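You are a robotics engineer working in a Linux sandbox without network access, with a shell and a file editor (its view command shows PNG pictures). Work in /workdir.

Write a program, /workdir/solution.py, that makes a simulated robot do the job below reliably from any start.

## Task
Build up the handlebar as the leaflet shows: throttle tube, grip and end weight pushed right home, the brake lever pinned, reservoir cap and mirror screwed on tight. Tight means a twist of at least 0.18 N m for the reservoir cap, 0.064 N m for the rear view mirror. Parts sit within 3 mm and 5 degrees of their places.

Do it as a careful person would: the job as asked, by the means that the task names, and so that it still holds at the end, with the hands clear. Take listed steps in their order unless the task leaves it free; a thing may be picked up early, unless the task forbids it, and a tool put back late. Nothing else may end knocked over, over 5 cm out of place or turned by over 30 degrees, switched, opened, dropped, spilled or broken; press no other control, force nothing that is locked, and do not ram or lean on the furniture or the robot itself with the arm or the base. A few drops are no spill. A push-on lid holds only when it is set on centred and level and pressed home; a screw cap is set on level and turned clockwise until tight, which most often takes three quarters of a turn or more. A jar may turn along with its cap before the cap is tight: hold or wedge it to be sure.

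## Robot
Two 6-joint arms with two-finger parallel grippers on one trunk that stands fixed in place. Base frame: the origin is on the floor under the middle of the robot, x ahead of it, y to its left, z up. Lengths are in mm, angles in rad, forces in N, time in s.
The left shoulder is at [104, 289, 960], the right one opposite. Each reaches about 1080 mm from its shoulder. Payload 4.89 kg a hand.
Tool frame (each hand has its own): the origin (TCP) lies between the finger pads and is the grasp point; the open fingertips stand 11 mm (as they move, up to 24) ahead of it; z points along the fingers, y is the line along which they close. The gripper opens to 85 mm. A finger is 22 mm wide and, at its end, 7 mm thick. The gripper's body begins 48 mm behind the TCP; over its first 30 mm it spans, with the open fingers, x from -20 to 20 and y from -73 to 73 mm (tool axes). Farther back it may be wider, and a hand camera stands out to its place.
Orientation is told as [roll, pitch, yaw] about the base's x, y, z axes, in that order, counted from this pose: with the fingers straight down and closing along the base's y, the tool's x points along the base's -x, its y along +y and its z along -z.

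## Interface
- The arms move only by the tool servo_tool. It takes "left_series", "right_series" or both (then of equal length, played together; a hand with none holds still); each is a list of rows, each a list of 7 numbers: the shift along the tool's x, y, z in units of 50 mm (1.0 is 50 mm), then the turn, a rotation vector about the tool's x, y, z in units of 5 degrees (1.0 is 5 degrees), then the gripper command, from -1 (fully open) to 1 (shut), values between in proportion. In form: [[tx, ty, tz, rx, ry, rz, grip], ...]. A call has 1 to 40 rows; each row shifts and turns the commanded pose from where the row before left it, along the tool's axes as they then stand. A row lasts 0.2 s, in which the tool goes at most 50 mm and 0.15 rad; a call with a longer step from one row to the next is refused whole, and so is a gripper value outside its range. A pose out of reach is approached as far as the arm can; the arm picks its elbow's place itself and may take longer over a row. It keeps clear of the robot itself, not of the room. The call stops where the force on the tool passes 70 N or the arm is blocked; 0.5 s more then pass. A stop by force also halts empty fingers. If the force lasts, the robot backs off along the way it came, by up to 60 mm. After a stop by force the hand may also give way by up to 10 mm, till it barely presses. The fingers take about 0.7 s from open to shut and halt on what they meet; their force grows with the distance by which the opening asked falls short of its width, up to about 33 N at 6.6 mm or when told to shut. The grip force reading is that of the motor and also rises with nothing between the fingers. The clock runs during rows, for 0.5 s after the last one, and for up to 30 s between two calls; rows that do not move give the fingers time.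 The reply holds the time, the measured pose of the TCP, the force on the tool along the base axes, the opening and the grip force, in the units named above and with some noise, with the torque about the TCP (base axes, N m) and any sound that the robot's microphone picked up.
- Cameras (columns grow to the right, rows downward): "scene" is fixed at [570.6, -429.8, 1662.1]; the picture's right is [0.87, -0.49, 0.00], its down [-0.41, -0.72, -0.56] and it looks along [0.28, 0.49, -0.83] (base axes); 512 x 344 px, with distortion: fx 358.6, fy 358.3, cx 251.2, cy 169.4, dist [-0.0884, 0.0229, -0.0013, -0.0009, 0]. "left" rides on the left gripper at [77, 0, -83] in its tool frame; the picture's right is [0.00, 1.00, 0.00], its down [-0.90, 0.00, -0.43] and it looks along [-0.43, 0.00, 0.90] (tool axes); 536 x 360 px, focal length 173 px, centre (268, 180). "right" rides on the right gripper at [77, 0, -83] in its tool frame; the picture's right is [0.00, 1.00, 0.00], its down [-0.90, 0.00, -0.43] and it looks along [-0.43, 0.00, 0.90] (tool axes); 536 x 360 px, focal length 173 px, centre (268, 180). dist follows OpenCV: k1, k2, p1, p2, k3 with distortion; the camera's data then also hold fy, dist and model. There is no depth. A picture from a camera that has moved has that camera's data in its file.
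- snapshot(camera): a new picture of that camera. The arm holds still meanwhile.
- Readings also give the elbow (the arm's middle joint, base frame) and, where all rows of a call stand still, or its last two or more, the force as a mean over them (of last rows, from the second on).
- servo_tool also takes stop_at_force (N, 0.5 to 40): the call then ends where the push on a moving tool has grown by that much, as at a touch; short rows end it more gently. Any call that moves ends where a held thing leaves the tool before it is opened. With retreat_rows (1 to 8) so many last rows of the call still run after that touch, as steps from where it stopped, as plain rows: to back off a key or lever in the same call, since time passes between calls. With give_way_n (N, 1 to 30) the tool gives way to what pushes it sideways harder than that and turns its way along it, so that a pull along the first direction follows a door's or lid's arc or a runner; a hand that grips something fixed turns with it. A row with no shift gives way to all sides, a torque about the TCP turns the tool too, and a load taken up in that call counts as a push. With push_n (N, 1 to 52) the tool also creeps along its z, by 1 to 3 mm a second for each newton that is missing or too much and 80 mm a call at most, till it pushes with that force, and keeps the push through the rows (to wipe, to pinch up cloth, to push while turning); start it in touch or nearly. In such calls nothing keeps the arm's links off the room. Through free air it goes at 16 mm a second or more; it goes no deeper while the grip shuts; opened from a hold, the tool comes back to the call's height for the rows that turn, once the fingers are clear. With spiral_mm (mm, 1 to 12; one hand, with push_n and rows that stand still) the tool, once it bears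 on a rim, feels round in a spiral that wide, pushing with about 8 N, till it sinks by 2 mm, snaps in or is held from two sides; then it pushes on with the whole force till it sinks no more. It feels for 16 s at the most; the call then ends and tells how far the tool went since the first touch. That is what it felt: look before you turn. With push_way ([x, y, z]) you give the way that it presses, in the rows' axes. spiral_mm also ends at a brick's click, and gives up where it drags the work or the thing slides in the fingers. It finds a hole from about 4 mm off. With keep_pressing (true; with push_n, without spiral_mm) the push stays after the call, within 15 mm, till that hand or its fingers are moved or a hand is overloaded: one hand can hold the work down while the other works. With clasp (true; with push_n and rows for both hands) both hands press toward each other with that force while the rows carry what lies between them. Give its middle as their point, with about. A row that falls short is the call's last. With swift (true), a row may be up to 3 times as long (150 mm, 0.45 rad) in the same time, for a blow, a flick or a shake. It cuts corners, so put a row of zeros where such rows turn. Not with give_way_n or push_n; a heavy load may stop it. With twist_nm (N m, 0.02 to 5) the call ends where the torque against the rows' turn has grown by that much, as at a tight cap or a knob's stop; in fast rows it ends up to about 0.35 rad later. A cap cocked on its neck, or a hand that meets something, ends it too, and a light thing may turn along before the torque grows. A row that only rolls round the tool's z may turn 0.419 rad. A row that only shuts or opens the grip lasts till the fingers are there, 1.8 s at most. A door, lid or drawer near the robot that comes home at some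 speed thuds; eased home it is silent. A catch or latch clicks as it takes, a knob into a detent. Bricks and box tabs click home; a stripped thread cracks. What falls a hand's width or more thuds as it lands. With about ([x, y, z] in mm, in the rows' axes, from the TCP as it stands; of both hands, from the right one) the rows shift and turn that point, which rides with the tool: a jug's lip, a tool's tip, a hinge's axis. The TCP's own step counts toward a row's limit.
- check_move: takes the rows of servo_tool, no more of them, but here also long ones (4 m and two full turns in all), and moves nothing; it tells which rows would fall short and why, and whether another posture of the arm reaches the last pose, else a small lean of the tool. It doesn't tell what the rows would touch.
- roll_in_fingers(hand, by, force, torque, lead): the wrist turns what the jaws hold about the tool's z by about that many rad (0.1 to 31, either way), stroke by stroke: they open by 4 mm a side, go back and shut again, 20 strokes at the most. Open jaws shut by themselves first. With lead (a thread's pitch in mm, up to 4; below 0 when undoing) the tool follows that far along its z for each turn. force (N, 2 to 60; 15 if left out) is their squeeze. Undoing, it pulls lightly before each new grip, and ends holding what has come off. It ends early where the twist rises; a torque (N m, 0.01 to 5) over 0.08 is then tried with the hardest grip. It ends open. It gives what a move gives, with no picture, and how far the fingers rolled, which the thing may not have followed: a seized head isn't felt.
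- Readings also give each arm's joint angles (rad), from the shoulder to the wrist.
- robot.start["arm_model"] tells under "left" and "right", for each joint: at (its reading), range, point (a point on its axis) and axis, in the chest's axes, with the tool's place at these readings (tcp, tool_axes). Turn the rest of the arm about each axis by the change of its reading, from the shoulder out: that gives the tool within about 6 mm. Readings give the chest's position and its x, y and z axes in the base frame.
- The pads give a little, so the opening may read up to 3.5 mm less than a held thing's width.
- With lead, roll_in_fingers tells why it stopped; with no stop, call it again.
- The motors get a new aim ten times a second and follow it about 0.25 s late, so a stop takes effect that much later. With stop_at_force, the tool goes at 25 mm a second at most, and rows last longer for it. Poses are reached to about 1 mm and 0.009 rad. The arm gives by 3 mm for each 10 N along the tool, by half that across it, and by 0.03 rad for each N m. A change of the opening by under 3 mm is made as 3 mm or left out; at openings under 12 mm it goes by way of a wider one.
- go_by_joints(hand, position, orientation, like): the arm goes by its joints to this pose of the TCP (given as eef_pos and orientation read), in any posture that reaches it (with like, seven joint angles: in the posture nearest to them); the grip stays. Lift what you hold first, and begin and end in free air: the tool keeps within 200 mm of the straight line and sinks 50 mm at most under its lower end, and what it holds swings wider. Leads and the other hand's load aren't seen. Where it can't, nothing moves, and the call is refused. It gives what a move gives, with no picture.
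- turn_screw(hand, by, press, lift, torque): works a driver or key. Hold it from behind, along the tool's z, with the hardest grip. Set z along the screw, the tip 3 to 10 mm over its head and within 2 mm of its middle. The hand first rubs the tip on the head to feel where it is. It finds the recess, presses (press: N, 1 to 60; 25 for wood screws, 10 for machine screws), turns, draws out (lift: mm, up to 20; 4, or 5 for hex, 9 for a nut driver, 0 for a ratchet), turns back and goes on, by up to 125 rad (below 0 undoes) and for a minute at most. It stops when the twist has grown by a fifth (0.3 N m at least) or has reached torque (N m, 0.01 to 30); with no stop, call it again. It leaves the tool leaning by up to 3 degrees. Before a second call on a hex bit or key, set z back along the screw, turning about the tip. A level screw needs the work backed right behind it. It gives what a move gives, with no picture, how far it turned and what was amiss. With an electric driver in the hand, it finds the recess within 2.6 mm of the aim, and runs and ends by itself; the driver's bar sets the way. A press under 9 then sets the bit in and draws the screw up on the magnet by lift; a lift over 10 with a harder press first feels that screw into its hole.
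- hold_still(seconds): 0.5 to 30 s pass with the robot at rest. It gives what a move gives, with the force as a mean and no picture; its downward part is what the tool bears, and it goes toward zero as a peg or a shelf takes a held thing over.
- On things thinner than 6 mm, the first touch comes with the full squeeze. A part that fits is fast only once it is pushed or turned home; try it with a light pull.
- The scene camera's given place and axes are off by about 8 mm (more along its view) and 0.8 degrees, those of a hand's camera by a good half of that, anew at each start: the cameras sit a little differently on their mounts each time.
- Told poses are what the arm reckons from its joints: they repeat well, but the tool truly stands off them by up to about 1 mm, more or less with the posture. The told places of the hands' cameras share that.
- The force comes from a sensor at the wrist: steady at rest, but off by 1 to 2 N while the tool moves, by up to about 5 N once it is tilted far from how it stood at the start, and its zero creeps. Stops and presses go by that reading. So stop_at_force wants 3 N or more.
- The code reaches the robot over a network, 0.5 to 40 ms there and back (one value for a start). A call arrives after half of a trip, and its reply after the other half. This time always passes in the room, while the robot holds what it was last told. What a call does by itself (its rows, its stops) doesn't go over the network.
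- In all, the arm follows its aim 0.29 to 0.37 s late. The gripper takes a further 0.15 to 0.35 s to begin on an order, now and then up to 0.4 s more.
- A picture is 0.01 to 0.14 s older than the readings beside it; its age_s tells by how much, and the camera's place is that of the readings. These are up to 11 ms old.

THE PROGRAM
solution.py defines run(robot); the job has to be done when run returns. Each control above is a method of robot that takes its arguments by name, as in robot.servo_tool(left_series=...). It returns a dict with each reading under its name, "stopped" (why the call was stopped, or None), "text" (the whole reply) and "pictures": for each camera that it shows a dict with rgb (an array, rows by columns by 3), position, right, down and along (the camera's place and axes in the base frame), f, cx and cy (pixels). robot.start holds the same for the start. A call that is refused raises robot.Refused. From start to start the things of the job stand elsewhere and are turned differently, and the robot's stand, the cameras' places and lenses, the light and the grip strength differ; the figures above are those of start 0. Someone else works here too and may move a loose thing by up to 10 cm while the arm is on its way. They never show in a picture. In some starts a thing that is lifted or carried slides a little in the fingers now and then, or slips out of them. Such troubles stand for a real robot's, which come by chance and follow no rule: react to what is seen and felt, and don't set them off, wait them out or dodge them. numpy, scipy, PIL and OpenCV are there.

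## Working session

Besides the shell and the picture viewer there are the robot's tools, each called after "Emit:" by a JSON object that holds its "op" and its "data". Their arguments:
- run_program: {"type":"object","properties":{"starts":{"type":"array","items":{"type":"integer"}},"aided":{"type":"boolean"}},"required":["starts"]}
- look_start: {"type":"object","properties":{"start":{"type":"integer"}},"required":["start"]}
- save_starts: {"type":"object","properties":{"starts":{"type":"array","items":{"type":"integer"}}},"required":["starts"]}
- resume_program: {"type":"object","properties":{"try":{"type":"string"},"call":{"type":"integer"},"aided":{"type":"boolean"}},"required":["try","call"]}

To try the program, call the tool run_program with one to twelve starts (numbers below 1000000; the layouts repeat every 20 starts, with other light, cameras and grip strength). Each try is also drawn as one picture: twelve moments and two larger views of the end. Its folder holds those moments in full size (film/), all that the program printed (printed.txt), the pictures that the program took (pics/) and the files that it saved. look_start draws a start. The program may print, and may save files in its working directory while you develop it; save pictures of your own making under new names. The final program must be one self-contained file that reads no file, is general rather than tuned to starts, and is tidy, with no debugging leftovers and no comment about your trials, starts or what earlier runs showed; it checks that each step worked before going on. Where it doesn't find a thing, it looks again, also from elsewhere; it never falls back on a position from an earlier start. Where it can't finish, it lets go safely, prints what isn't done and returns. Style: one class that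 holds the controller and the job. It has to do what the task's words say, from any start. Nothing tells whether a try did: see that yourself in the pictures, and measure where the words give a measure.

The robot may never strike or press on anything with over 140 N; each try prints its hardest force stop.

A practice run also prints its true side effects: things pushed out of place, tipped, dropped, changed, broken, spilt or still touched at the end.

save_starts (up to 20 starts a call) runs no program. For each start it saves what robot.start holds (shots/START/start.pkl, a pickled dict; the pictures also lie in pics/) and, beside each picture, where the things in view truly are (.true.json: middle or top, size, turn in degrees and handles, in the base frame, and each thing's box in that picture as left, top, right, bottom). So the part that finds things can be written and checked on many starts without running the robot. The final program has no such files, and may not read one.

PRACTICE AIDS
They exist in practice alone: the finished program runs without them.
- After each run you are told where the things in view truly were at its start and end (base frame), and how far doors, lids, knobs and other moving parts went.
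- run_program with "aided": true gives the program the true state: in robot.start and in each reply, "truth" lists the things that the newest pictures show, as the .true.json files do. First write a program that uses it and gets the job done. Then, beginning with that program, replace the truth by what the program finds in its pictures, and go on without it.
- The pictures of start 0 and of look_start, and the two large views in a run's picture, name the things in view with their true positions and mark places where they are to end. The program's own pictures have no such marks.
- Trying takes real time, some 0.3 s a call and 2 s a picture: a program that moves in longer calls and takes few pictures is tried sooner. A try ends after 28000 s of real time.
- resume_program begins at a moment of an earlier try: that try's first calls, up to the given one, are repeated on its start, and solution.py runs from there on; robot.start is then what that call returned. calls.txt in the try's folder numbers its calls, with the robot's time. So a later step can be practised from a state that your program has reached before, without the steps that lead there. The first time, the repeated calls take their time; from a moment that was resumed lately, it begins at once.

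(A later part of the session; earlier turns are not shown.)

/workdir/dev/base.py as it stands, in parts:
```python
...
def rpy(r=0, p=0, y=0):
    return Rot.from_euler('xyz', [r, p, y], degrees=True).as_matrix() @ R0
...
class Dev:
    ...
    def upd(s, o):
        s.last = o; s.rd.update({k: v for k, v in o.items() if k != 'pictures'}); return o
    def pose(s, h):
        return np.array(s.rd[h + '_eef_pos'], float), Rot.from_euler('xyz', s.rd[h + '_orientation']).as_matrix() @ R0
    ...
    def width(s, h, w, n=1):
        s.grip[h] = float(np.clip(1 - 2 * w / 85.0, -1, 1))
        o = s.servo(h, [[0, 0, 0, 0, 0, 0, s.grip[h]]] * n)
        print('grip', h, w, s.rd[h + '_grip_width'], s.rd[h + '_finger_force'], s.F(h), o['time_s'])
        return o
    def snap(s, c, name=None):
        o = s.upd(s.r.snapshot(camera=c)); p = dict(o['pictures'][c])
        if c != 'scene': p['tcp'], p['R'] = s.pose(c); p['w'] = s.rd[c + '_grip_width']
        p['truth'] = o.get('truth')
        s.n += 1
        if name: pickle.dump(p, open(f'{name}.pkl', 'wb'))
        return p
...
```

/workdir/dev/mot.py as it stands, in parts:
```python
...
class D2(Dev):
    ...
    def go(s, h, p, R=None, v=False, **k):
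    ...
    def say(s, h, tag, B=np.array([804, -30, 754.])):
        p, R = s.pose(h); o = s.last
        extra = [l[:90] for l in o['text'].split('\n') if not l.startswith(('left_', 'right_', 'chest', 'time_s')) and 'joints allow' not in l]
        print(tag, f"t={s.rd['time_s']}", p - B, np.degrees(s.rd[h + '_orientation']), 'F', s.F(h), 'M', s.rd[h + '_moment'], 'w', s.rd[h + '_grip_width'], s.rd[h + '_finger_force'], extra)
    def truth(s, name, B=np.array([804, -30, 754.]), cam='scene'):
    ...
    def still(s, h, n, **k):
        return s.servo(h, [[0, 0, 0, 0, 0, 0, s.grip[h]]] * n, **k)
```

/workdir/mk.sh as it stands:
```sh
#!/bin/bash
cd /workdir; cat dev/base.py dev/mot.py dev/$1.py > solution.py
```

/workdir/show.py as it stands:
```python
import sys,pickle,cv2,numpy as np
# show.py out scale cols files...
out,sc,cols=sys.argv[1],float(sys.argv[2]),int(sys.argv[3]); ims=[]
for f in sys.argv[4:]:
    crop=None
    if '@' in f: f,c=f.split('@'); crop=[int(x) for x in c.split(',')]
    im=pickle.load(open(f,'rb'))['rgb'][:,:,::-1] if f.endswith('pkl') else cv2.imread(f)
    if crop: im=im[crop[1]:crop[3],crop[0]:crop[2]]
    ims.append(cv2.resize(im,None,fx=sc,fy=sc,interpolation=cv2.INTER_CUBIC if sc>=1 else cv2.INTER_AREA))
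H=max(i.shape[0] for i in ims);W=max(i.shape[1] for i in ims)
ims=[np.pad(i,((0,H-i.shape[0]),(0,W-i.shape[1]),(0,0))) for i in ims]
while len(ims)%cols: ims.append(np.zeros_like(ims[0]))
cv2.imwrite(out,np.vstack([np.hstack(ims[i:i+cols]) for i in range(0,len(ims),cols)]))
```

View /workdir/v/a.png

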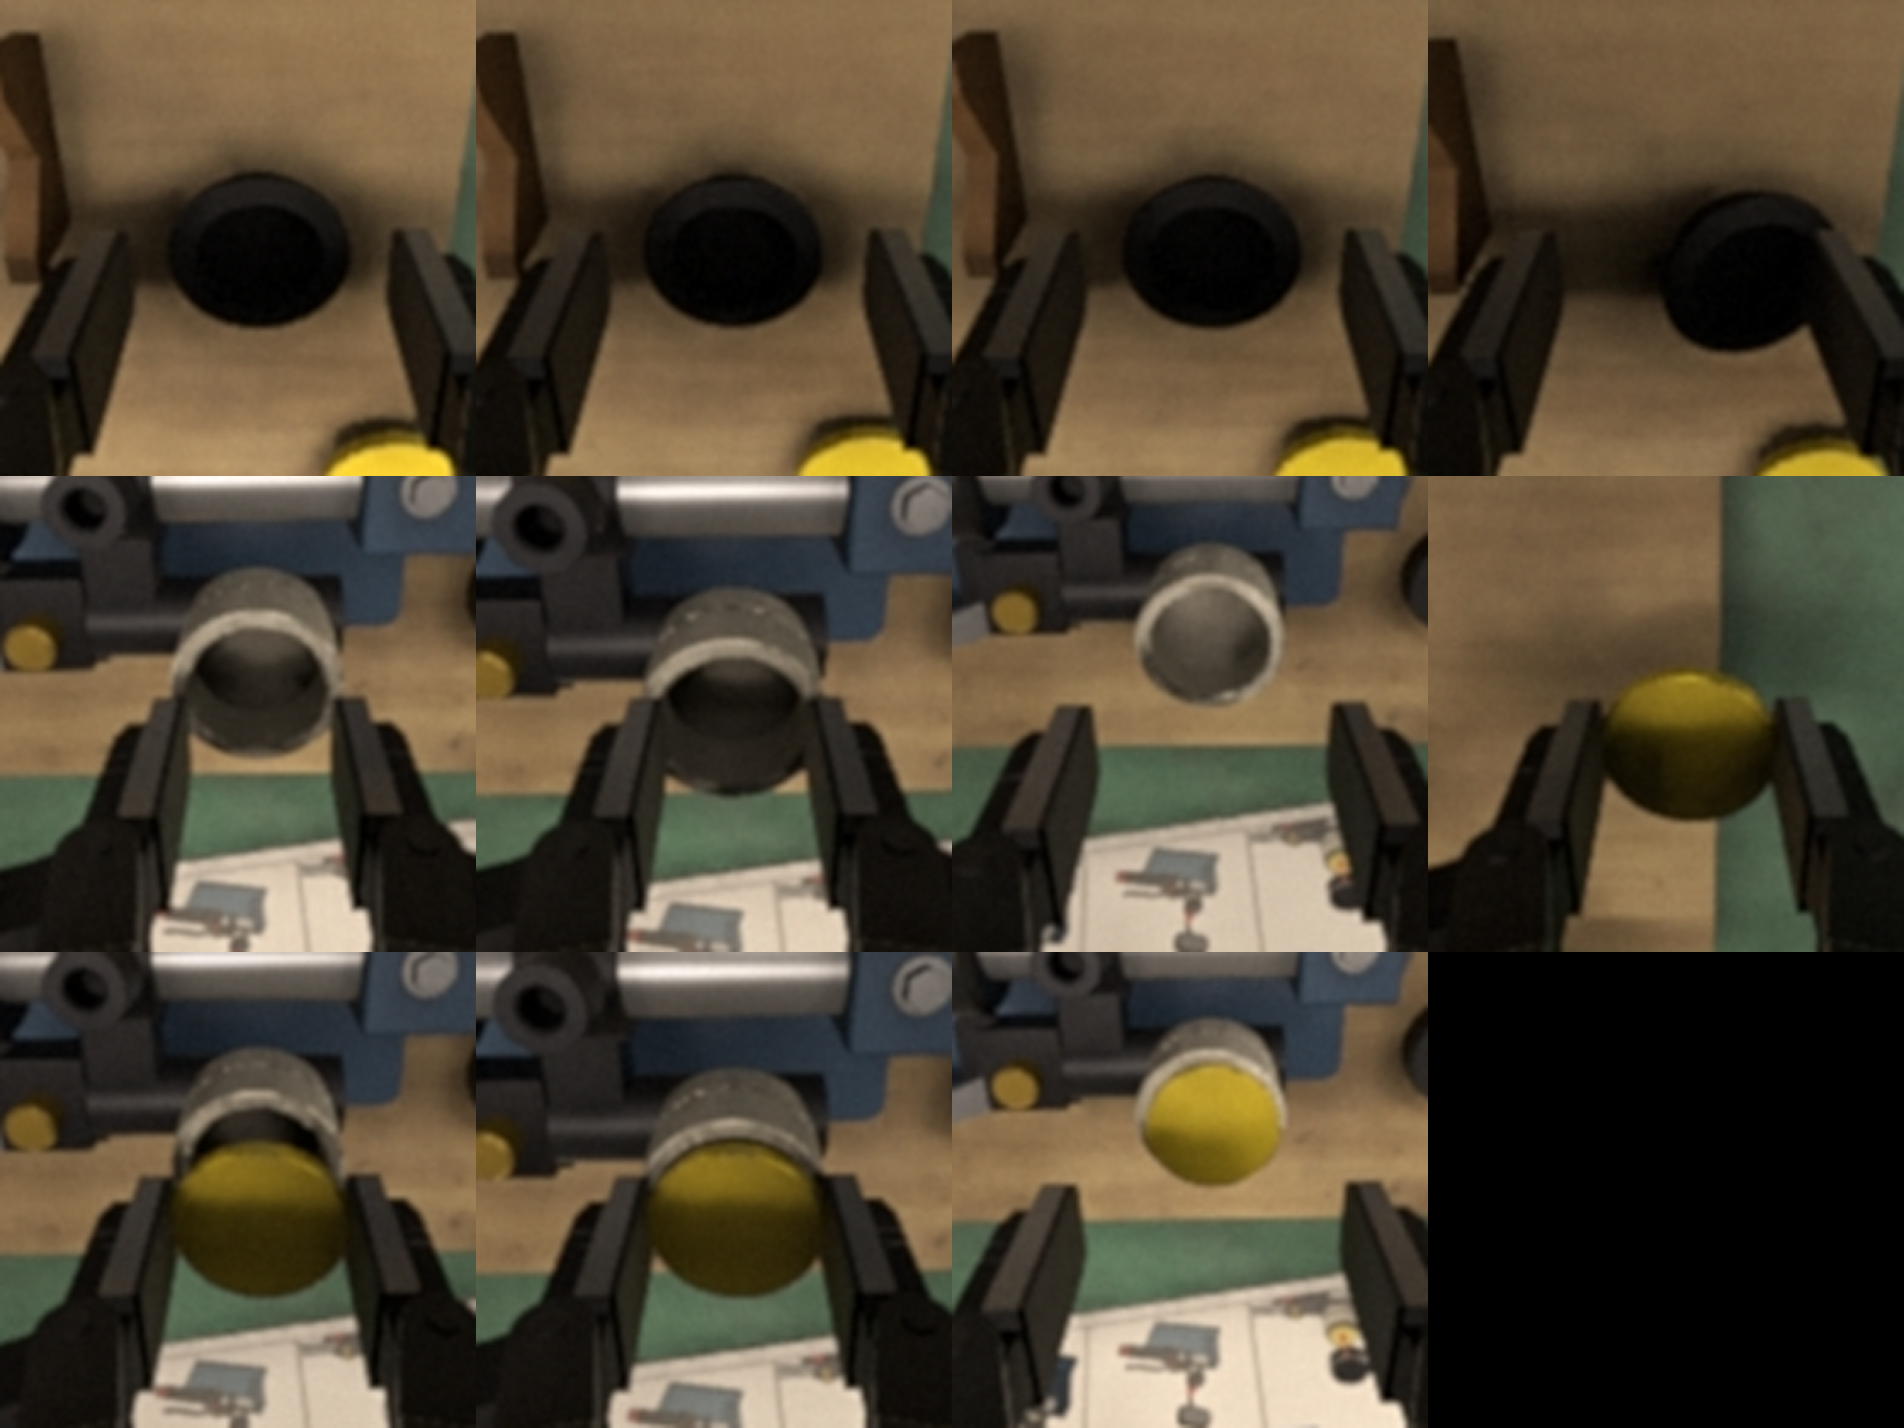

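```bash
cd /workdir; cat > dev/e18.py <<'EOF'
def run(robot):
    d = D2(robot); B = np.array([804, -30, 754.]); h = 'left'; R = rpy()
    def log(n): print([ (o[h + '_grip_width'], o[h + '_finger_force']) for o in (d.upd(robot.hold_still(seconds=.5)) for i in range(n))])
    d.go(h, B + [-27, 279, 60], R); d.width(h, 0); d.go(h, B + [-70, 314, 60], R); d.go(h, B + [-70, 314, 42], R); d.snap(h, 'd0'); d.go(h, B + [-70, 314, 20], R, step=2, stop_at_force=3); d.say(h, 'floor'); d.truth('rubber_d diaphragm', cam='left')
    d.width(h, 13); d.say(h, 'spread'); log(4); d.snap(h, 'd1')
    d.go(h, B + [-70, 314, 80], R, step=10); d.truth('diaph', cam='left'); d.snap(h, 'd2'); log(4)
    d.go(h, B + [-70, 314, 180], R); d.go(h, B + [44.7, 110.5, 180], R); c = d.truth('diaph', cam='left')
    d.go(h, B + [44.7, 110.5, 150], R, step=10); d.snap(h, 'd3')
    d.go(h, B + [44.7, 110.5, 125], R, step=1, stop_at_force=3); d.say(h, 'down'); d.truth('diaph', cam='left'); d.snap(h, 'd4')
    d.still(h, 10, push_n=12, spiral_mm=2); d.say(h, 'spiral'); d.truth('diaph', cam='left'); d.snap(h, 'd5')
    d.go(h, d.pose(h)[0] + [0, 0, 1.5]); d.say(h, 'eased')
    d.width(h, 0); d.say(h, 'shut'); d.truth('diaph', cam='left'); d.go(h, d.pose(h)[0] + [0, 0, 30], R); c = d.truth('rubber', cam='left'); d.snap(h, 'd6')
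    if c[2] > 118 or c[2] < 100: return
    d.go(h, B + [9, 350, 180], R); d.width(h, 55); d.go(h, B + [9, 350, 60], R); d.go(h, B + [9, 350, 27], R); c = d.truth('plate', cam='left')
    d.width(h, 0); d.say(h, 'plate'); d.go(h, B + [9, 350, 80], R); d.truth('plate', cam='left'); d.snap(h, 'y1')
    d.go(h, B + [9, 350, 180], R);  d.go(h, B + [44.5, 110, 180], R);  d.go(h, B + [44.5, 110, 153], R); d.snap(h, 'y2')
    d.go(h, B + [44.5, 110, 125], R, step=1, stop_at_force=3); d.say(h, 'down'); d.truth('diaph', cam='left'); d.snap(h, 'y3')
    d.width(h, 55); d.truth('diaph', cam='left'); d.go(h, B + [44.5, 110, 180], R); d.snap(h, 'y4')
EOF
./mk.sh e18
```

```text
(no output)
```

Emit:
{"op": "resume_program", "data": {"try": "017_start9", "call": 216, "aided": true}}

```text
start 9: the program ran to its end; ended at 282 s after 57 calls; force stops 0; side effects: none; picture: runs/021_start9/film.png
truly, at the start (base frame, mm): throttle tube middle [709.0, -288.0, 782.0], turned -39.0 degrees; rubber grip middle [709.0, 200.0, 786.0], turned -119.0 degrees; bar end weight middle [689.0, -126.0, 776.0], turned -93.0 degrees; brake lever middle [911.0, -265.0, 770.0], turned -90.0 degrees; pivot pin middle [974.0, -115.0, 756.0], turned -118.0 degrees; rubber diaphragm middle [777.0, 249.0, 760.0], turned -164.0 degrees; diaphragm plate middle [813.0, 320.0, 759.0], turned 178.0 degrees; reservoir cap middle [869.0, 195.0, 763.0], turned -90.0 degrees; rear view mirror middle [929.0, 265.0, 835.0], turned -90.0 degrees
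truly, at the end (base frame, mm): throttle tube middle [805.0, -82.0, 833.0], turned 175.0 degrees; rubber grip middle [805.0, -86.0, 833.0], turned 22.0 degrees; bar end weight middle [805.0, -144.0, 833.0], turned 90.0 degrees; brake lever middle [856.0, -50.0, 832.0], turned -90.0 degrees; pivot pin middle [845.0, 21.0, 839.0], turned -122.0 degrees; rubber diaphragm middle [848.0, 81.0, 867.0], turned -159.0 degrees; diaphragm plate middle [848.0, 81.0, 871.0], turned 177.0 degrees; reservoir cap middle [869.0, 195.0, 763.0], turned -90.0 degrees; rear view mirror middle [929.0, 265.0, 835.0], turned -90.0 degrees; handlebar middle [820.0, -4.0, 812.0], turned -90.0 degrees; handlebar board middle [804.0, -30.0, 761.0], turned -90.0 degrees; handlebar leaflet middle [1142.0, 18.0, 873.0], turned -79.0 degrees
314.   6.] -163.0 1 [ 0. 12.]
   TRUE diaphragm plate [  9. 350.   5.] 178.0 0 [ 0. 11.]
grip left 13 13.6 0.1 [-1.2 -0.5  2.5] 219.4
spread t=219.4 [-69.6 313.9  27.5] [ 0.23  0.   -0.29] F [-1.2 -0.5  2.5] M [0.0, 0.02, 0.0] w 13.6 0.1 []
[(13.6, 0.1), (13.6, 0.0), (13.6, 0.1), (13.6, 0.0)]
   TRUE rubber diaphragm [-70. 315.  57.] -162.0 0 [51. 64.]
   TRUE diaphragm plate [  9. 350.   5.] 178.0 0 [ 0. 11.]
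[(13.6, 0.0), (13.6, 0.1), (13.6, 0.0), (13.6, 0.1)]
   TRUE rubber diaphragm [ 44. 111. 158.] -162.0 1 [152. 164.]
   TRUE diaphragm plate [  9. 350.   5.] 178.0 0 [ 0. 11.]
down t=237.3 [ 44.9 110.4 141.6] [0.17 0.17 0.11] F [ 0.1 -0.2  0.7] M [0.02, 0.03, 0.02] w 13.6 0.1 ['stopped in row 12 (left hand): the force on the tool changed by as much as was asked; the ']
   TRUE rubber diaphragm [ 45. 111. 120.] -162.0 1 [113. 126.]
   TRUE diaphragm plate [  9. 350.   5.] 178.0 0 [ 0. 11.]
spiral t=255.5 [ 42.8 106.9 134.3] [-0.17 -0.8  -1.38] F [10.6 -0.7  6.8] M [-0.01, -0.09, -0.06] w 14.0 0.0 ['the left tool went since the first touch: [-1.9, -3.2, -0.8]']
   TRUE rubber diaphragm [ 44. 110. 113.] -159.0 0 [107. 119.]
   TRUE diaphragm plate [  9. 350.   5.] 178.0 0 [ 0. 11.]
eased t=256.5 [ 42.8 106.9 134.4] [-0.29 -0.97 -1.38] F [11.2 -1.2  3.7] M [-0.01, -0.17, -0.03] w 14.0 0.1 []
grip left 0 0.0 6.5 [7.3 3.3 4.3] 262.2
shut t=262.2 [ 41.9 109.2 134. ] [ 0.   -0.69 -1.32] F [7.3 3.3 4.3] M [0.11, -0.06, 0.02] w 0.0 6.5 []
   TRUE rubber diaphragm [ 43. 110. 113.] -160.0 0 [107. 119.]
   TRUE diaphragm plate [  9. 350.   5.] 178.0 0 [ 0. 11.]
   TRUE rubber grip [  1. -56.  79.] 23.0 90 [ 56. 101.]
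   TRUE rubber diaphragm [ 44. 111. 113.] -159.0 0 [107. 119.]
grip left 55 55.2 0.1 [ 0.3 -0.3 -0.1] 266.9
   TRUE diaphragm plate [  9. 350.   5.] 178.0 0 [ 0. 11.]
grip left 0 38.0 39.2 [0.  0.  0.4] 270.7
plate t=270.7 [  8.8 349.7  26.9] [-0.06 -0.11  0.  ] F [0.  0.  0.4] M [0.02, -0.02, 0.0] w 38.0 39.2 []
   TRUE diaphragm plate [  9. 351.  60.] 178.0 4 [53. 66.]
down t=279.4 [ 44.3 110.3 142.7] [ 0.   -0.23  0.  ] F [-0.3  0.   0.8] M [0.02, 0.0, 0.01] w 38.0 38.7 ['stopped in row 14 (left hand): the force on the tool changed by as much as was asked; the ']
   TRUE rubber diaphragm [ 44. 111. 113.] -159.0 0 [107. 119.]
   TRUE diaphragm plate [ 45. 111. 122.] 178.0 3 [116. 129.]
grip left 55 55.2 0.0 [0.1 0.  0.3] 280.8
   TRUE rubber diaphragm [ 44. 111. 113.] -159.0 0 [107. 119.]
   TRUE diaphragm plate [ 44. 111. 117.] 177.0 0 [112. 123.]
```

```bash
cd /workdir; cut -c1-200 runs/021_start9/printed.txt | grep -v -e 'rubber grip' -e '9. 350.   5' | head -14; python3 show.py v/a.png 3.4 4 $(for n in d0 d1 d2 d3 d4 d5 d6 y1 y2 y3 y4; do [ -f runs/021_start9/$n.pkl ] && echo runs/021_start9/$n.pkl@190,135,330,275; done)
```

```text
grip left 0 0.0 31.6 [ 0.2 -0.1 -0.4] 213.4
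floor t=218.1 [-69.4 314.   26.6] [0.17 0.   0.34] F [ 0.5 -0.6  0.6] M [0.04, 0.06, 0.02] w 0.0 29.3 ['stopped in row 11 (left hand): the force on the tool changed by as much as was asked; the ']
   TRUE rubber diaphragm [-70. 314.   6.] -163.0 1 [ 0. 12.]
grip left 13 13.6 0.1 [-1.2 -0.5  2.5] 219.4
spread t=219.4 [-69.6 313.9  27.5] [ 0.23  0.   -0.29] F [-1.2 -0.5  2.5] M [0.0, 0.02, 0.0] w 13.6 0.1 []
[(13.6, 0.1), (13.6, 0.0), (13.6, 0.1), (13.6, 0.0)]
   TRUE rubber diaphragm [-70. 315.  57.] -162.0 0 [51. 64.]
[(13.6, 0.0), (13.6, 0.1), (13.6, 0.0), (13.6, 0.1)]
   TRUE rubber diaphragm [ 44. 111. 158.] -162.0 1 [152. 164.]
down t=237.3 [ 44.9 110.4 141.6] [0.17 0.17 0.11] F [ 0.1 -0.2  0.7] M [0.02, 0.03, 0.02] w 13.6 0.1 ['stopped in row 12 (left hand): the force on the tool changed by as much as was asked; the ']
   TRUE rubber diaphragm [ 45. 111. 120.] -162.0 1 [113. 126.]
spiral t=255.5 [ 42.8 106.9 134.3] [-0.17 -0.8  -1.38] F [10.6 -0.7  6.8] M [-0.01, -0.09, -0.06] w 14.0 0.0 ['the left tool went since the first touch: [-1.9, -3.2, -0.8]']
   TRUE rubber diaphragm [ 44. 110. 113.] -159.0 0 [107. 119.]
eased t=256.5 [ 42.8 106.9 134.4] [-0.29 -0.97 -1.38] F [11.2 -1.2  3.7] M [-0.01, -0.17, -0.03] w 14.0 0.1 []
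```

View /workdir/v/a.png

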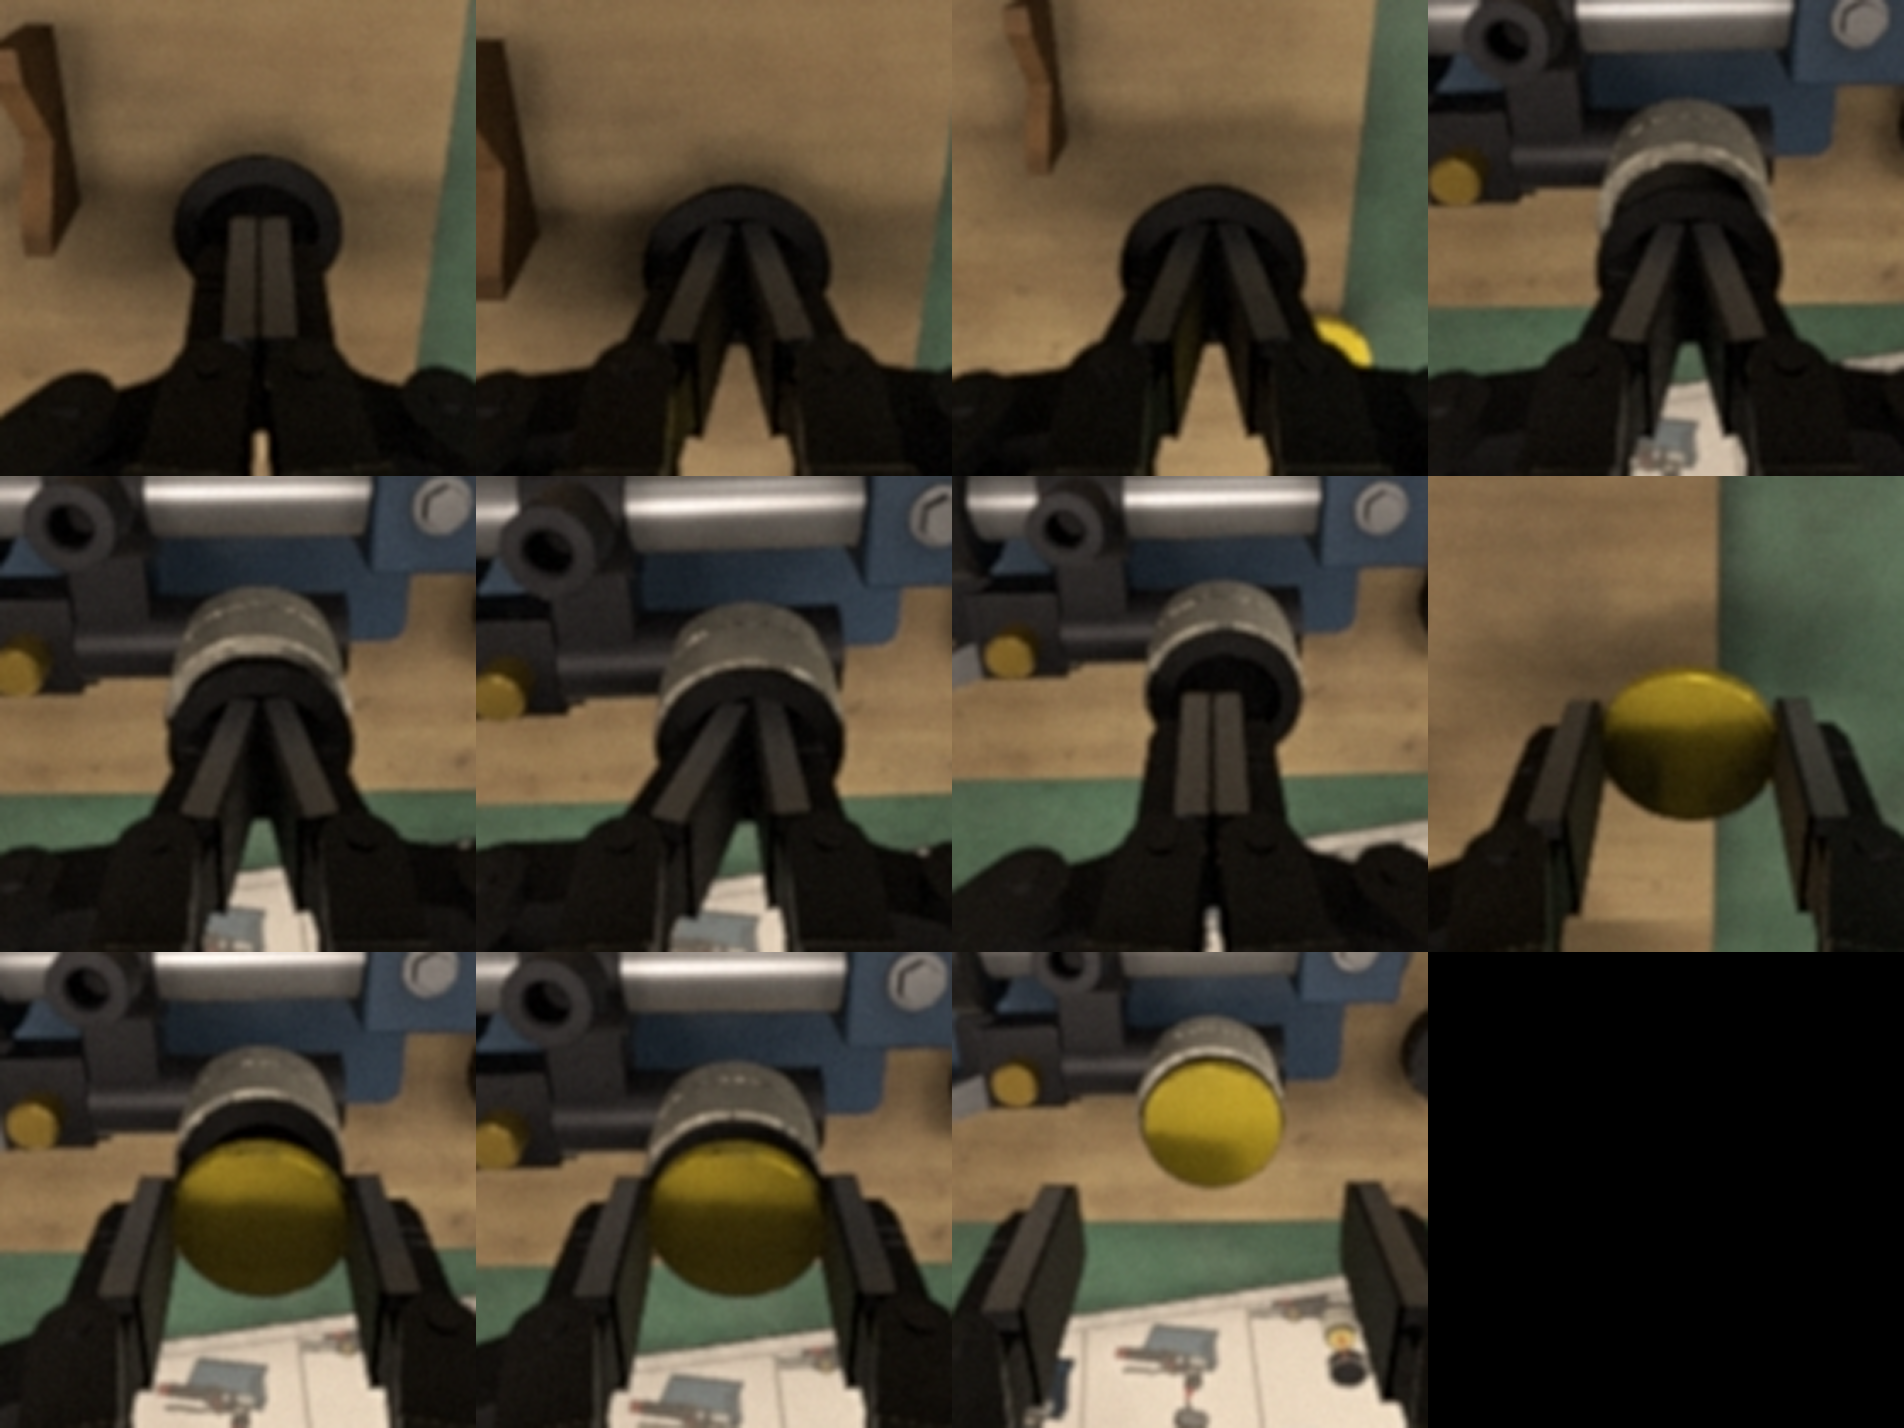

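```bash
cd /workdir; ls; ls dev runs; cat mk.sh; cat dev/base.py dev/mot.py
```

```text
cal9.pkl
dev
m0.py
mk.sh
pics
runs
sheet.py
shots
show.py
solution.py
start0
t1.py
t2.py
t3.py
t4.py
t5.py
t6.py
t7.py
t8.py
tab.py
v
dev:
base.py
e1.py
e10.py
e11.py
e12.py
e13.py
e14.py
e15.py
e16.py
e17.py
e18.py
e2.py
e3.py
e4.py
e5.py
e6.py
e7.py
e8.py
e9.py
kin.py
mot.py
vis0.py

runs:
002_start1
003_start9
004_start9
005_start9
006_start9
007_start9
008_start9
009_start9
010_start9
011_start9
012_start9
013_start9
014_start9
015_start9
016_start9
017_start9
018_start9
019_start9
020_start9
021_start9
#!/bin/bash
cd /workdir; cat dev/base.py dev/mot.py dev/$1.py > solution.py
import numpy as np, cv2, pickle, time
from scipy.spatial.transform import Rotation as Rot

R0 = np.diag([-1.0, 1.0, -1.0])
def unit(v):
    v = np.asarray(v, float); return v / np.linalg.norm(v)
def rpy(r=0, p=0, y=0):
    return Rot.from_euler('xyz', [r, p, y], degrees=True).as_matrix() @ R0
def frame(z, x):
    z = unit(z); x = unit(np.asarray(x, float) - z * np.dot(x, z)); return np.column_stack([x, np.cross(z, x), z])
CAM = np.array([77.0, 0, -83]); CAMA = unit([-0.431, 0, 0.9024]); CAMD = unit([-0.9024, 0, -0.431])
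def campose(pos, along, down):
    a = unit(along); d = unit(np.asarray(down, float) - a * np.dot(down, a))
    C = np.column_stack([np.cross(d, a), d, a]); T = np.column_stack([[0, 1, 0], CAMD, CAMA])
    R = C @ T.T
    return np.asarray(pos, float) - R @ CAM, R

class Dev:
    def __init__(s, robot):
        s.r = robot; s.last = robot.start; s.grip = {'left': -1.0, 'right': -1.0}; s.n = 0
        s.rd = dict(robot.start)
    def upd(s, o):
        s.last = o; s.rd.update({k: v for k, v in o.items() if k != 'pictures'}); return o
    def pose(s, h):
        return np.array(s.rd[h + '_eef_pos'], float), Rot.from_euler('xyz', s.rd[h + '_orientation']).as_matrix() @ R0
    def F(s, h): return np.array(s.rd[h + '_contact_force'])
    def rows(s, h, p1, R1, step=45, ang=0.14, start=None):
        p0, Ra = start if start is not None else s.pose(h)
        if R1 is None: R1 = Ra
        rv = Rot.from_matrix(Ra.T @ R1).as_rotvec(); d = np.asarray(p1, float) - p0
        n = max(1, int(np.ceil(max(np.linalg.norm(d) / step, np.linalg.norm(rv) / ang))))
        out = []
        for i in range(n):
            Ri = Ra @ Rot.from_rotvec(rv * i / n).as_matrix()
            out.append([*(Ri.T @ d / n / 50), *(np.degrees(rv / n) / 5), s.grip[h]])
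        return [[float(x) for x in r] for r in out]
    def servo(s, h, rows, **k):
        return s.upd(s.r.servo_tool(**{h + '_series': rows}, **k))
    def move(s, h, p, R=None, step=45, ang=0.14, v=True, **k):
        rows = s.rows(h, p, R, step, ang)
        for i in range(0, len(rows), 40):
            o = s.servo(h, rows[i:i + 40], **k)
            if o['stopped']: break
        q, Q = s.pose(h)
        if v: print(f"move {h} t={o['time_s']} to {np.round(p,1)} err {np.round(q-p,1)} rot {np.round(Rot.from_matrix(Q@(Q if R is None else R).T).as_rotvec(degrees=True),2)} F {s.F(h)} M {s.rd[h+'_moment']} w {s.rd[h+'_grip_width']} stop {o['stopped']}")
        return o
    def width(s, h, w, n=1):
        s.grip[h] = float(np.clip(1 - 2 * w / 85.0, -1, 1))
        o = s.servo(h, [[0, 0, 0, 0, 0, 0, s.grip[h]]] * n)
        print('grip', h, w, s.rd[h + '_grip_width'], s.rd[h + '_finger_force'], s.F(h), o['time_s'])
        return o
    def snap(s, c, name=None):
        o = s.upd(s.r.snapshot(camera=c)); p = dict(o['pictures'][c])
        if c != 'scene': p['tcp'], p['R'] = s.pose(c); p['w'] = s.rd[c + '_grip_width']
        p['truth'] = o.get('truth')
        s.n += 1
        if name: pickle.dump(p, open(f'{name}.pkl', 'wb'))
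        return p
    def look(s, h, pos, target, down, name=None):
        p, R = campose(pos, np.asarray(target, float) - pos, down)
        s.move(h, p, R); return s.snap(h, name)
class Kin:
    def __init__(s, start, h):
        m = start['arm_model'][h]; idx = [0, 1, 3, 4, 5, 6]; s.idx = idx
        C = np.array(start['chest axes']).T; c = np.array(start['chest position'])
        s.q0 = np.array(m['at'])[idx]; s.P = np.array(m['point'])[idx] @ C.T + c
        s.A = np.array([unit(a) for a in np.array(m['axis'])[idx]]) @ C.T
        s.tcp = C @ np.array(m['tcp']) + c; s.Rt = C @ np.array(m['tool_axes']).T; s.lim = np.array(m['range'])[idx]
    def fk(s, q):
        R = np.eye(3); t = np.zeros(3); P = []; A = []
        for i in range(6):
            P.append(R @ s.P[i] + t); A.append(R @ s.A[i])
            Ri = cv2.Rodrigues(s.A[i] * (q[i] - s.q0[i]))[0]
            t = t + R @ (s.P[i] - Ri @ s.P[i]); R = R @ Ri
        return R @ s.tcp + t, R @ s.Rt, np.array(P), np.array(A)
    def ik(s, p, R, q):
        q = np.array(q, float)
        for it in range(60):
            t, Rt, P, A = s.fk(q)
            e = np.r_[(p - t) / 300, cv2.Rodrigues(R @ Rt.T)[0].ravel()]
            if np.linalg.norm(e) < 1e-4: return q, True
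            J = np.vstack([np.cross(A, t - P).T / 300, A.T])
            dq = J.T @ np.linalg.solve(J @ J.T + 1e-4 * np.eye(6), e)
            q = np.clip(q + dq * min(1, 0.4 / np.abs(dq).max()), s.lim[:, 0], s.lim[:, 1])
        return q, False
np.set_printoptions(precision=2, suppress=True, linewidth=170)
ST9 = None
class D2(Dev):
    def __init__(s, robot):
        super().__init__(robot)
        s.kin = {h: Kin(robot.start, h) for h in ('left', 'right')} if 'arm_model' in robot.start else None
        for h in s.grip:
            if s.rd[h + '_finger_force'] > 5: s.grip[h] = 1.0
            else: s.grip[h] = float(np.clip(1 - 2 * s.rd[h + '_grip_width'] / 85, -1, 1))
    def q(s, h): return np.array(s.rd[h + '_joint angles'])[[0, 1, 3, 4, 5, 6]]
    def go(s, h, p, R=None, v=False, **k):
        p0, Ra = s.pose(h); p = np.array(p, float)
        if R is not None:
            tw = Rot.from_matrix(Ra.T @ R).as_rotvec()
            if abs(tw[2]) > 1.6:
                q6 = s.q(h)[5] * (-1 if h == 'left' else 1)
                a = tw[2] if abs(q6 + tw[2]) < 3.0 else tw[2] - np.sign(tw[2]) * 2 * np.pi
                s.move(h, (p0 + p) / 2, Ra @ Rot.from_rotvec([0, 0, a / 2]).as_matrix(), v=False)
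        return s.move(h, p, R, v=v, **k)
    def say(s, h, tag, B=np.array([804, -30, 754.])):
        p, R = s.pose(h); o = s.last
        extra = [l[:90] for l in o['text'].split('\n') if not l.startswith(('left_', 'right_', 'chest', 'time_s')) and 'joints allow' not in l]
        print(tag, f"t={s.rd['time_s']}", p - B, np.degrees(s.rd[h + '_orientation']), 'F', s.F(h), 'M', s.rd[h + '_moment'], 'w', s.rd[h + '_grip_width'], s.rd[h + '_finger_force'], extra)
    def truth(s, name, B=np.array([804, -30, 754.]), cam='scene'):
        out = None
        for c in (cam, 'left', 'right'):
            o = s.r.snapshot(camera=c)
            for t in o.get('truth') or []:
                if any(n in t['name'] for n in name.split()):
                    out = np.array(t['centre']) - B; print('   TRUE', t['name'], out, t['yaw'], t['tilt'], np.array(t['foot_top_z']) - 754)
            if out is not None: break
        return out
    def still(s, h, n, **k):
        return s.servo(h, [[0, 0, 0, 0, 0, 0, s.grip[h]]] * n, **k)
```

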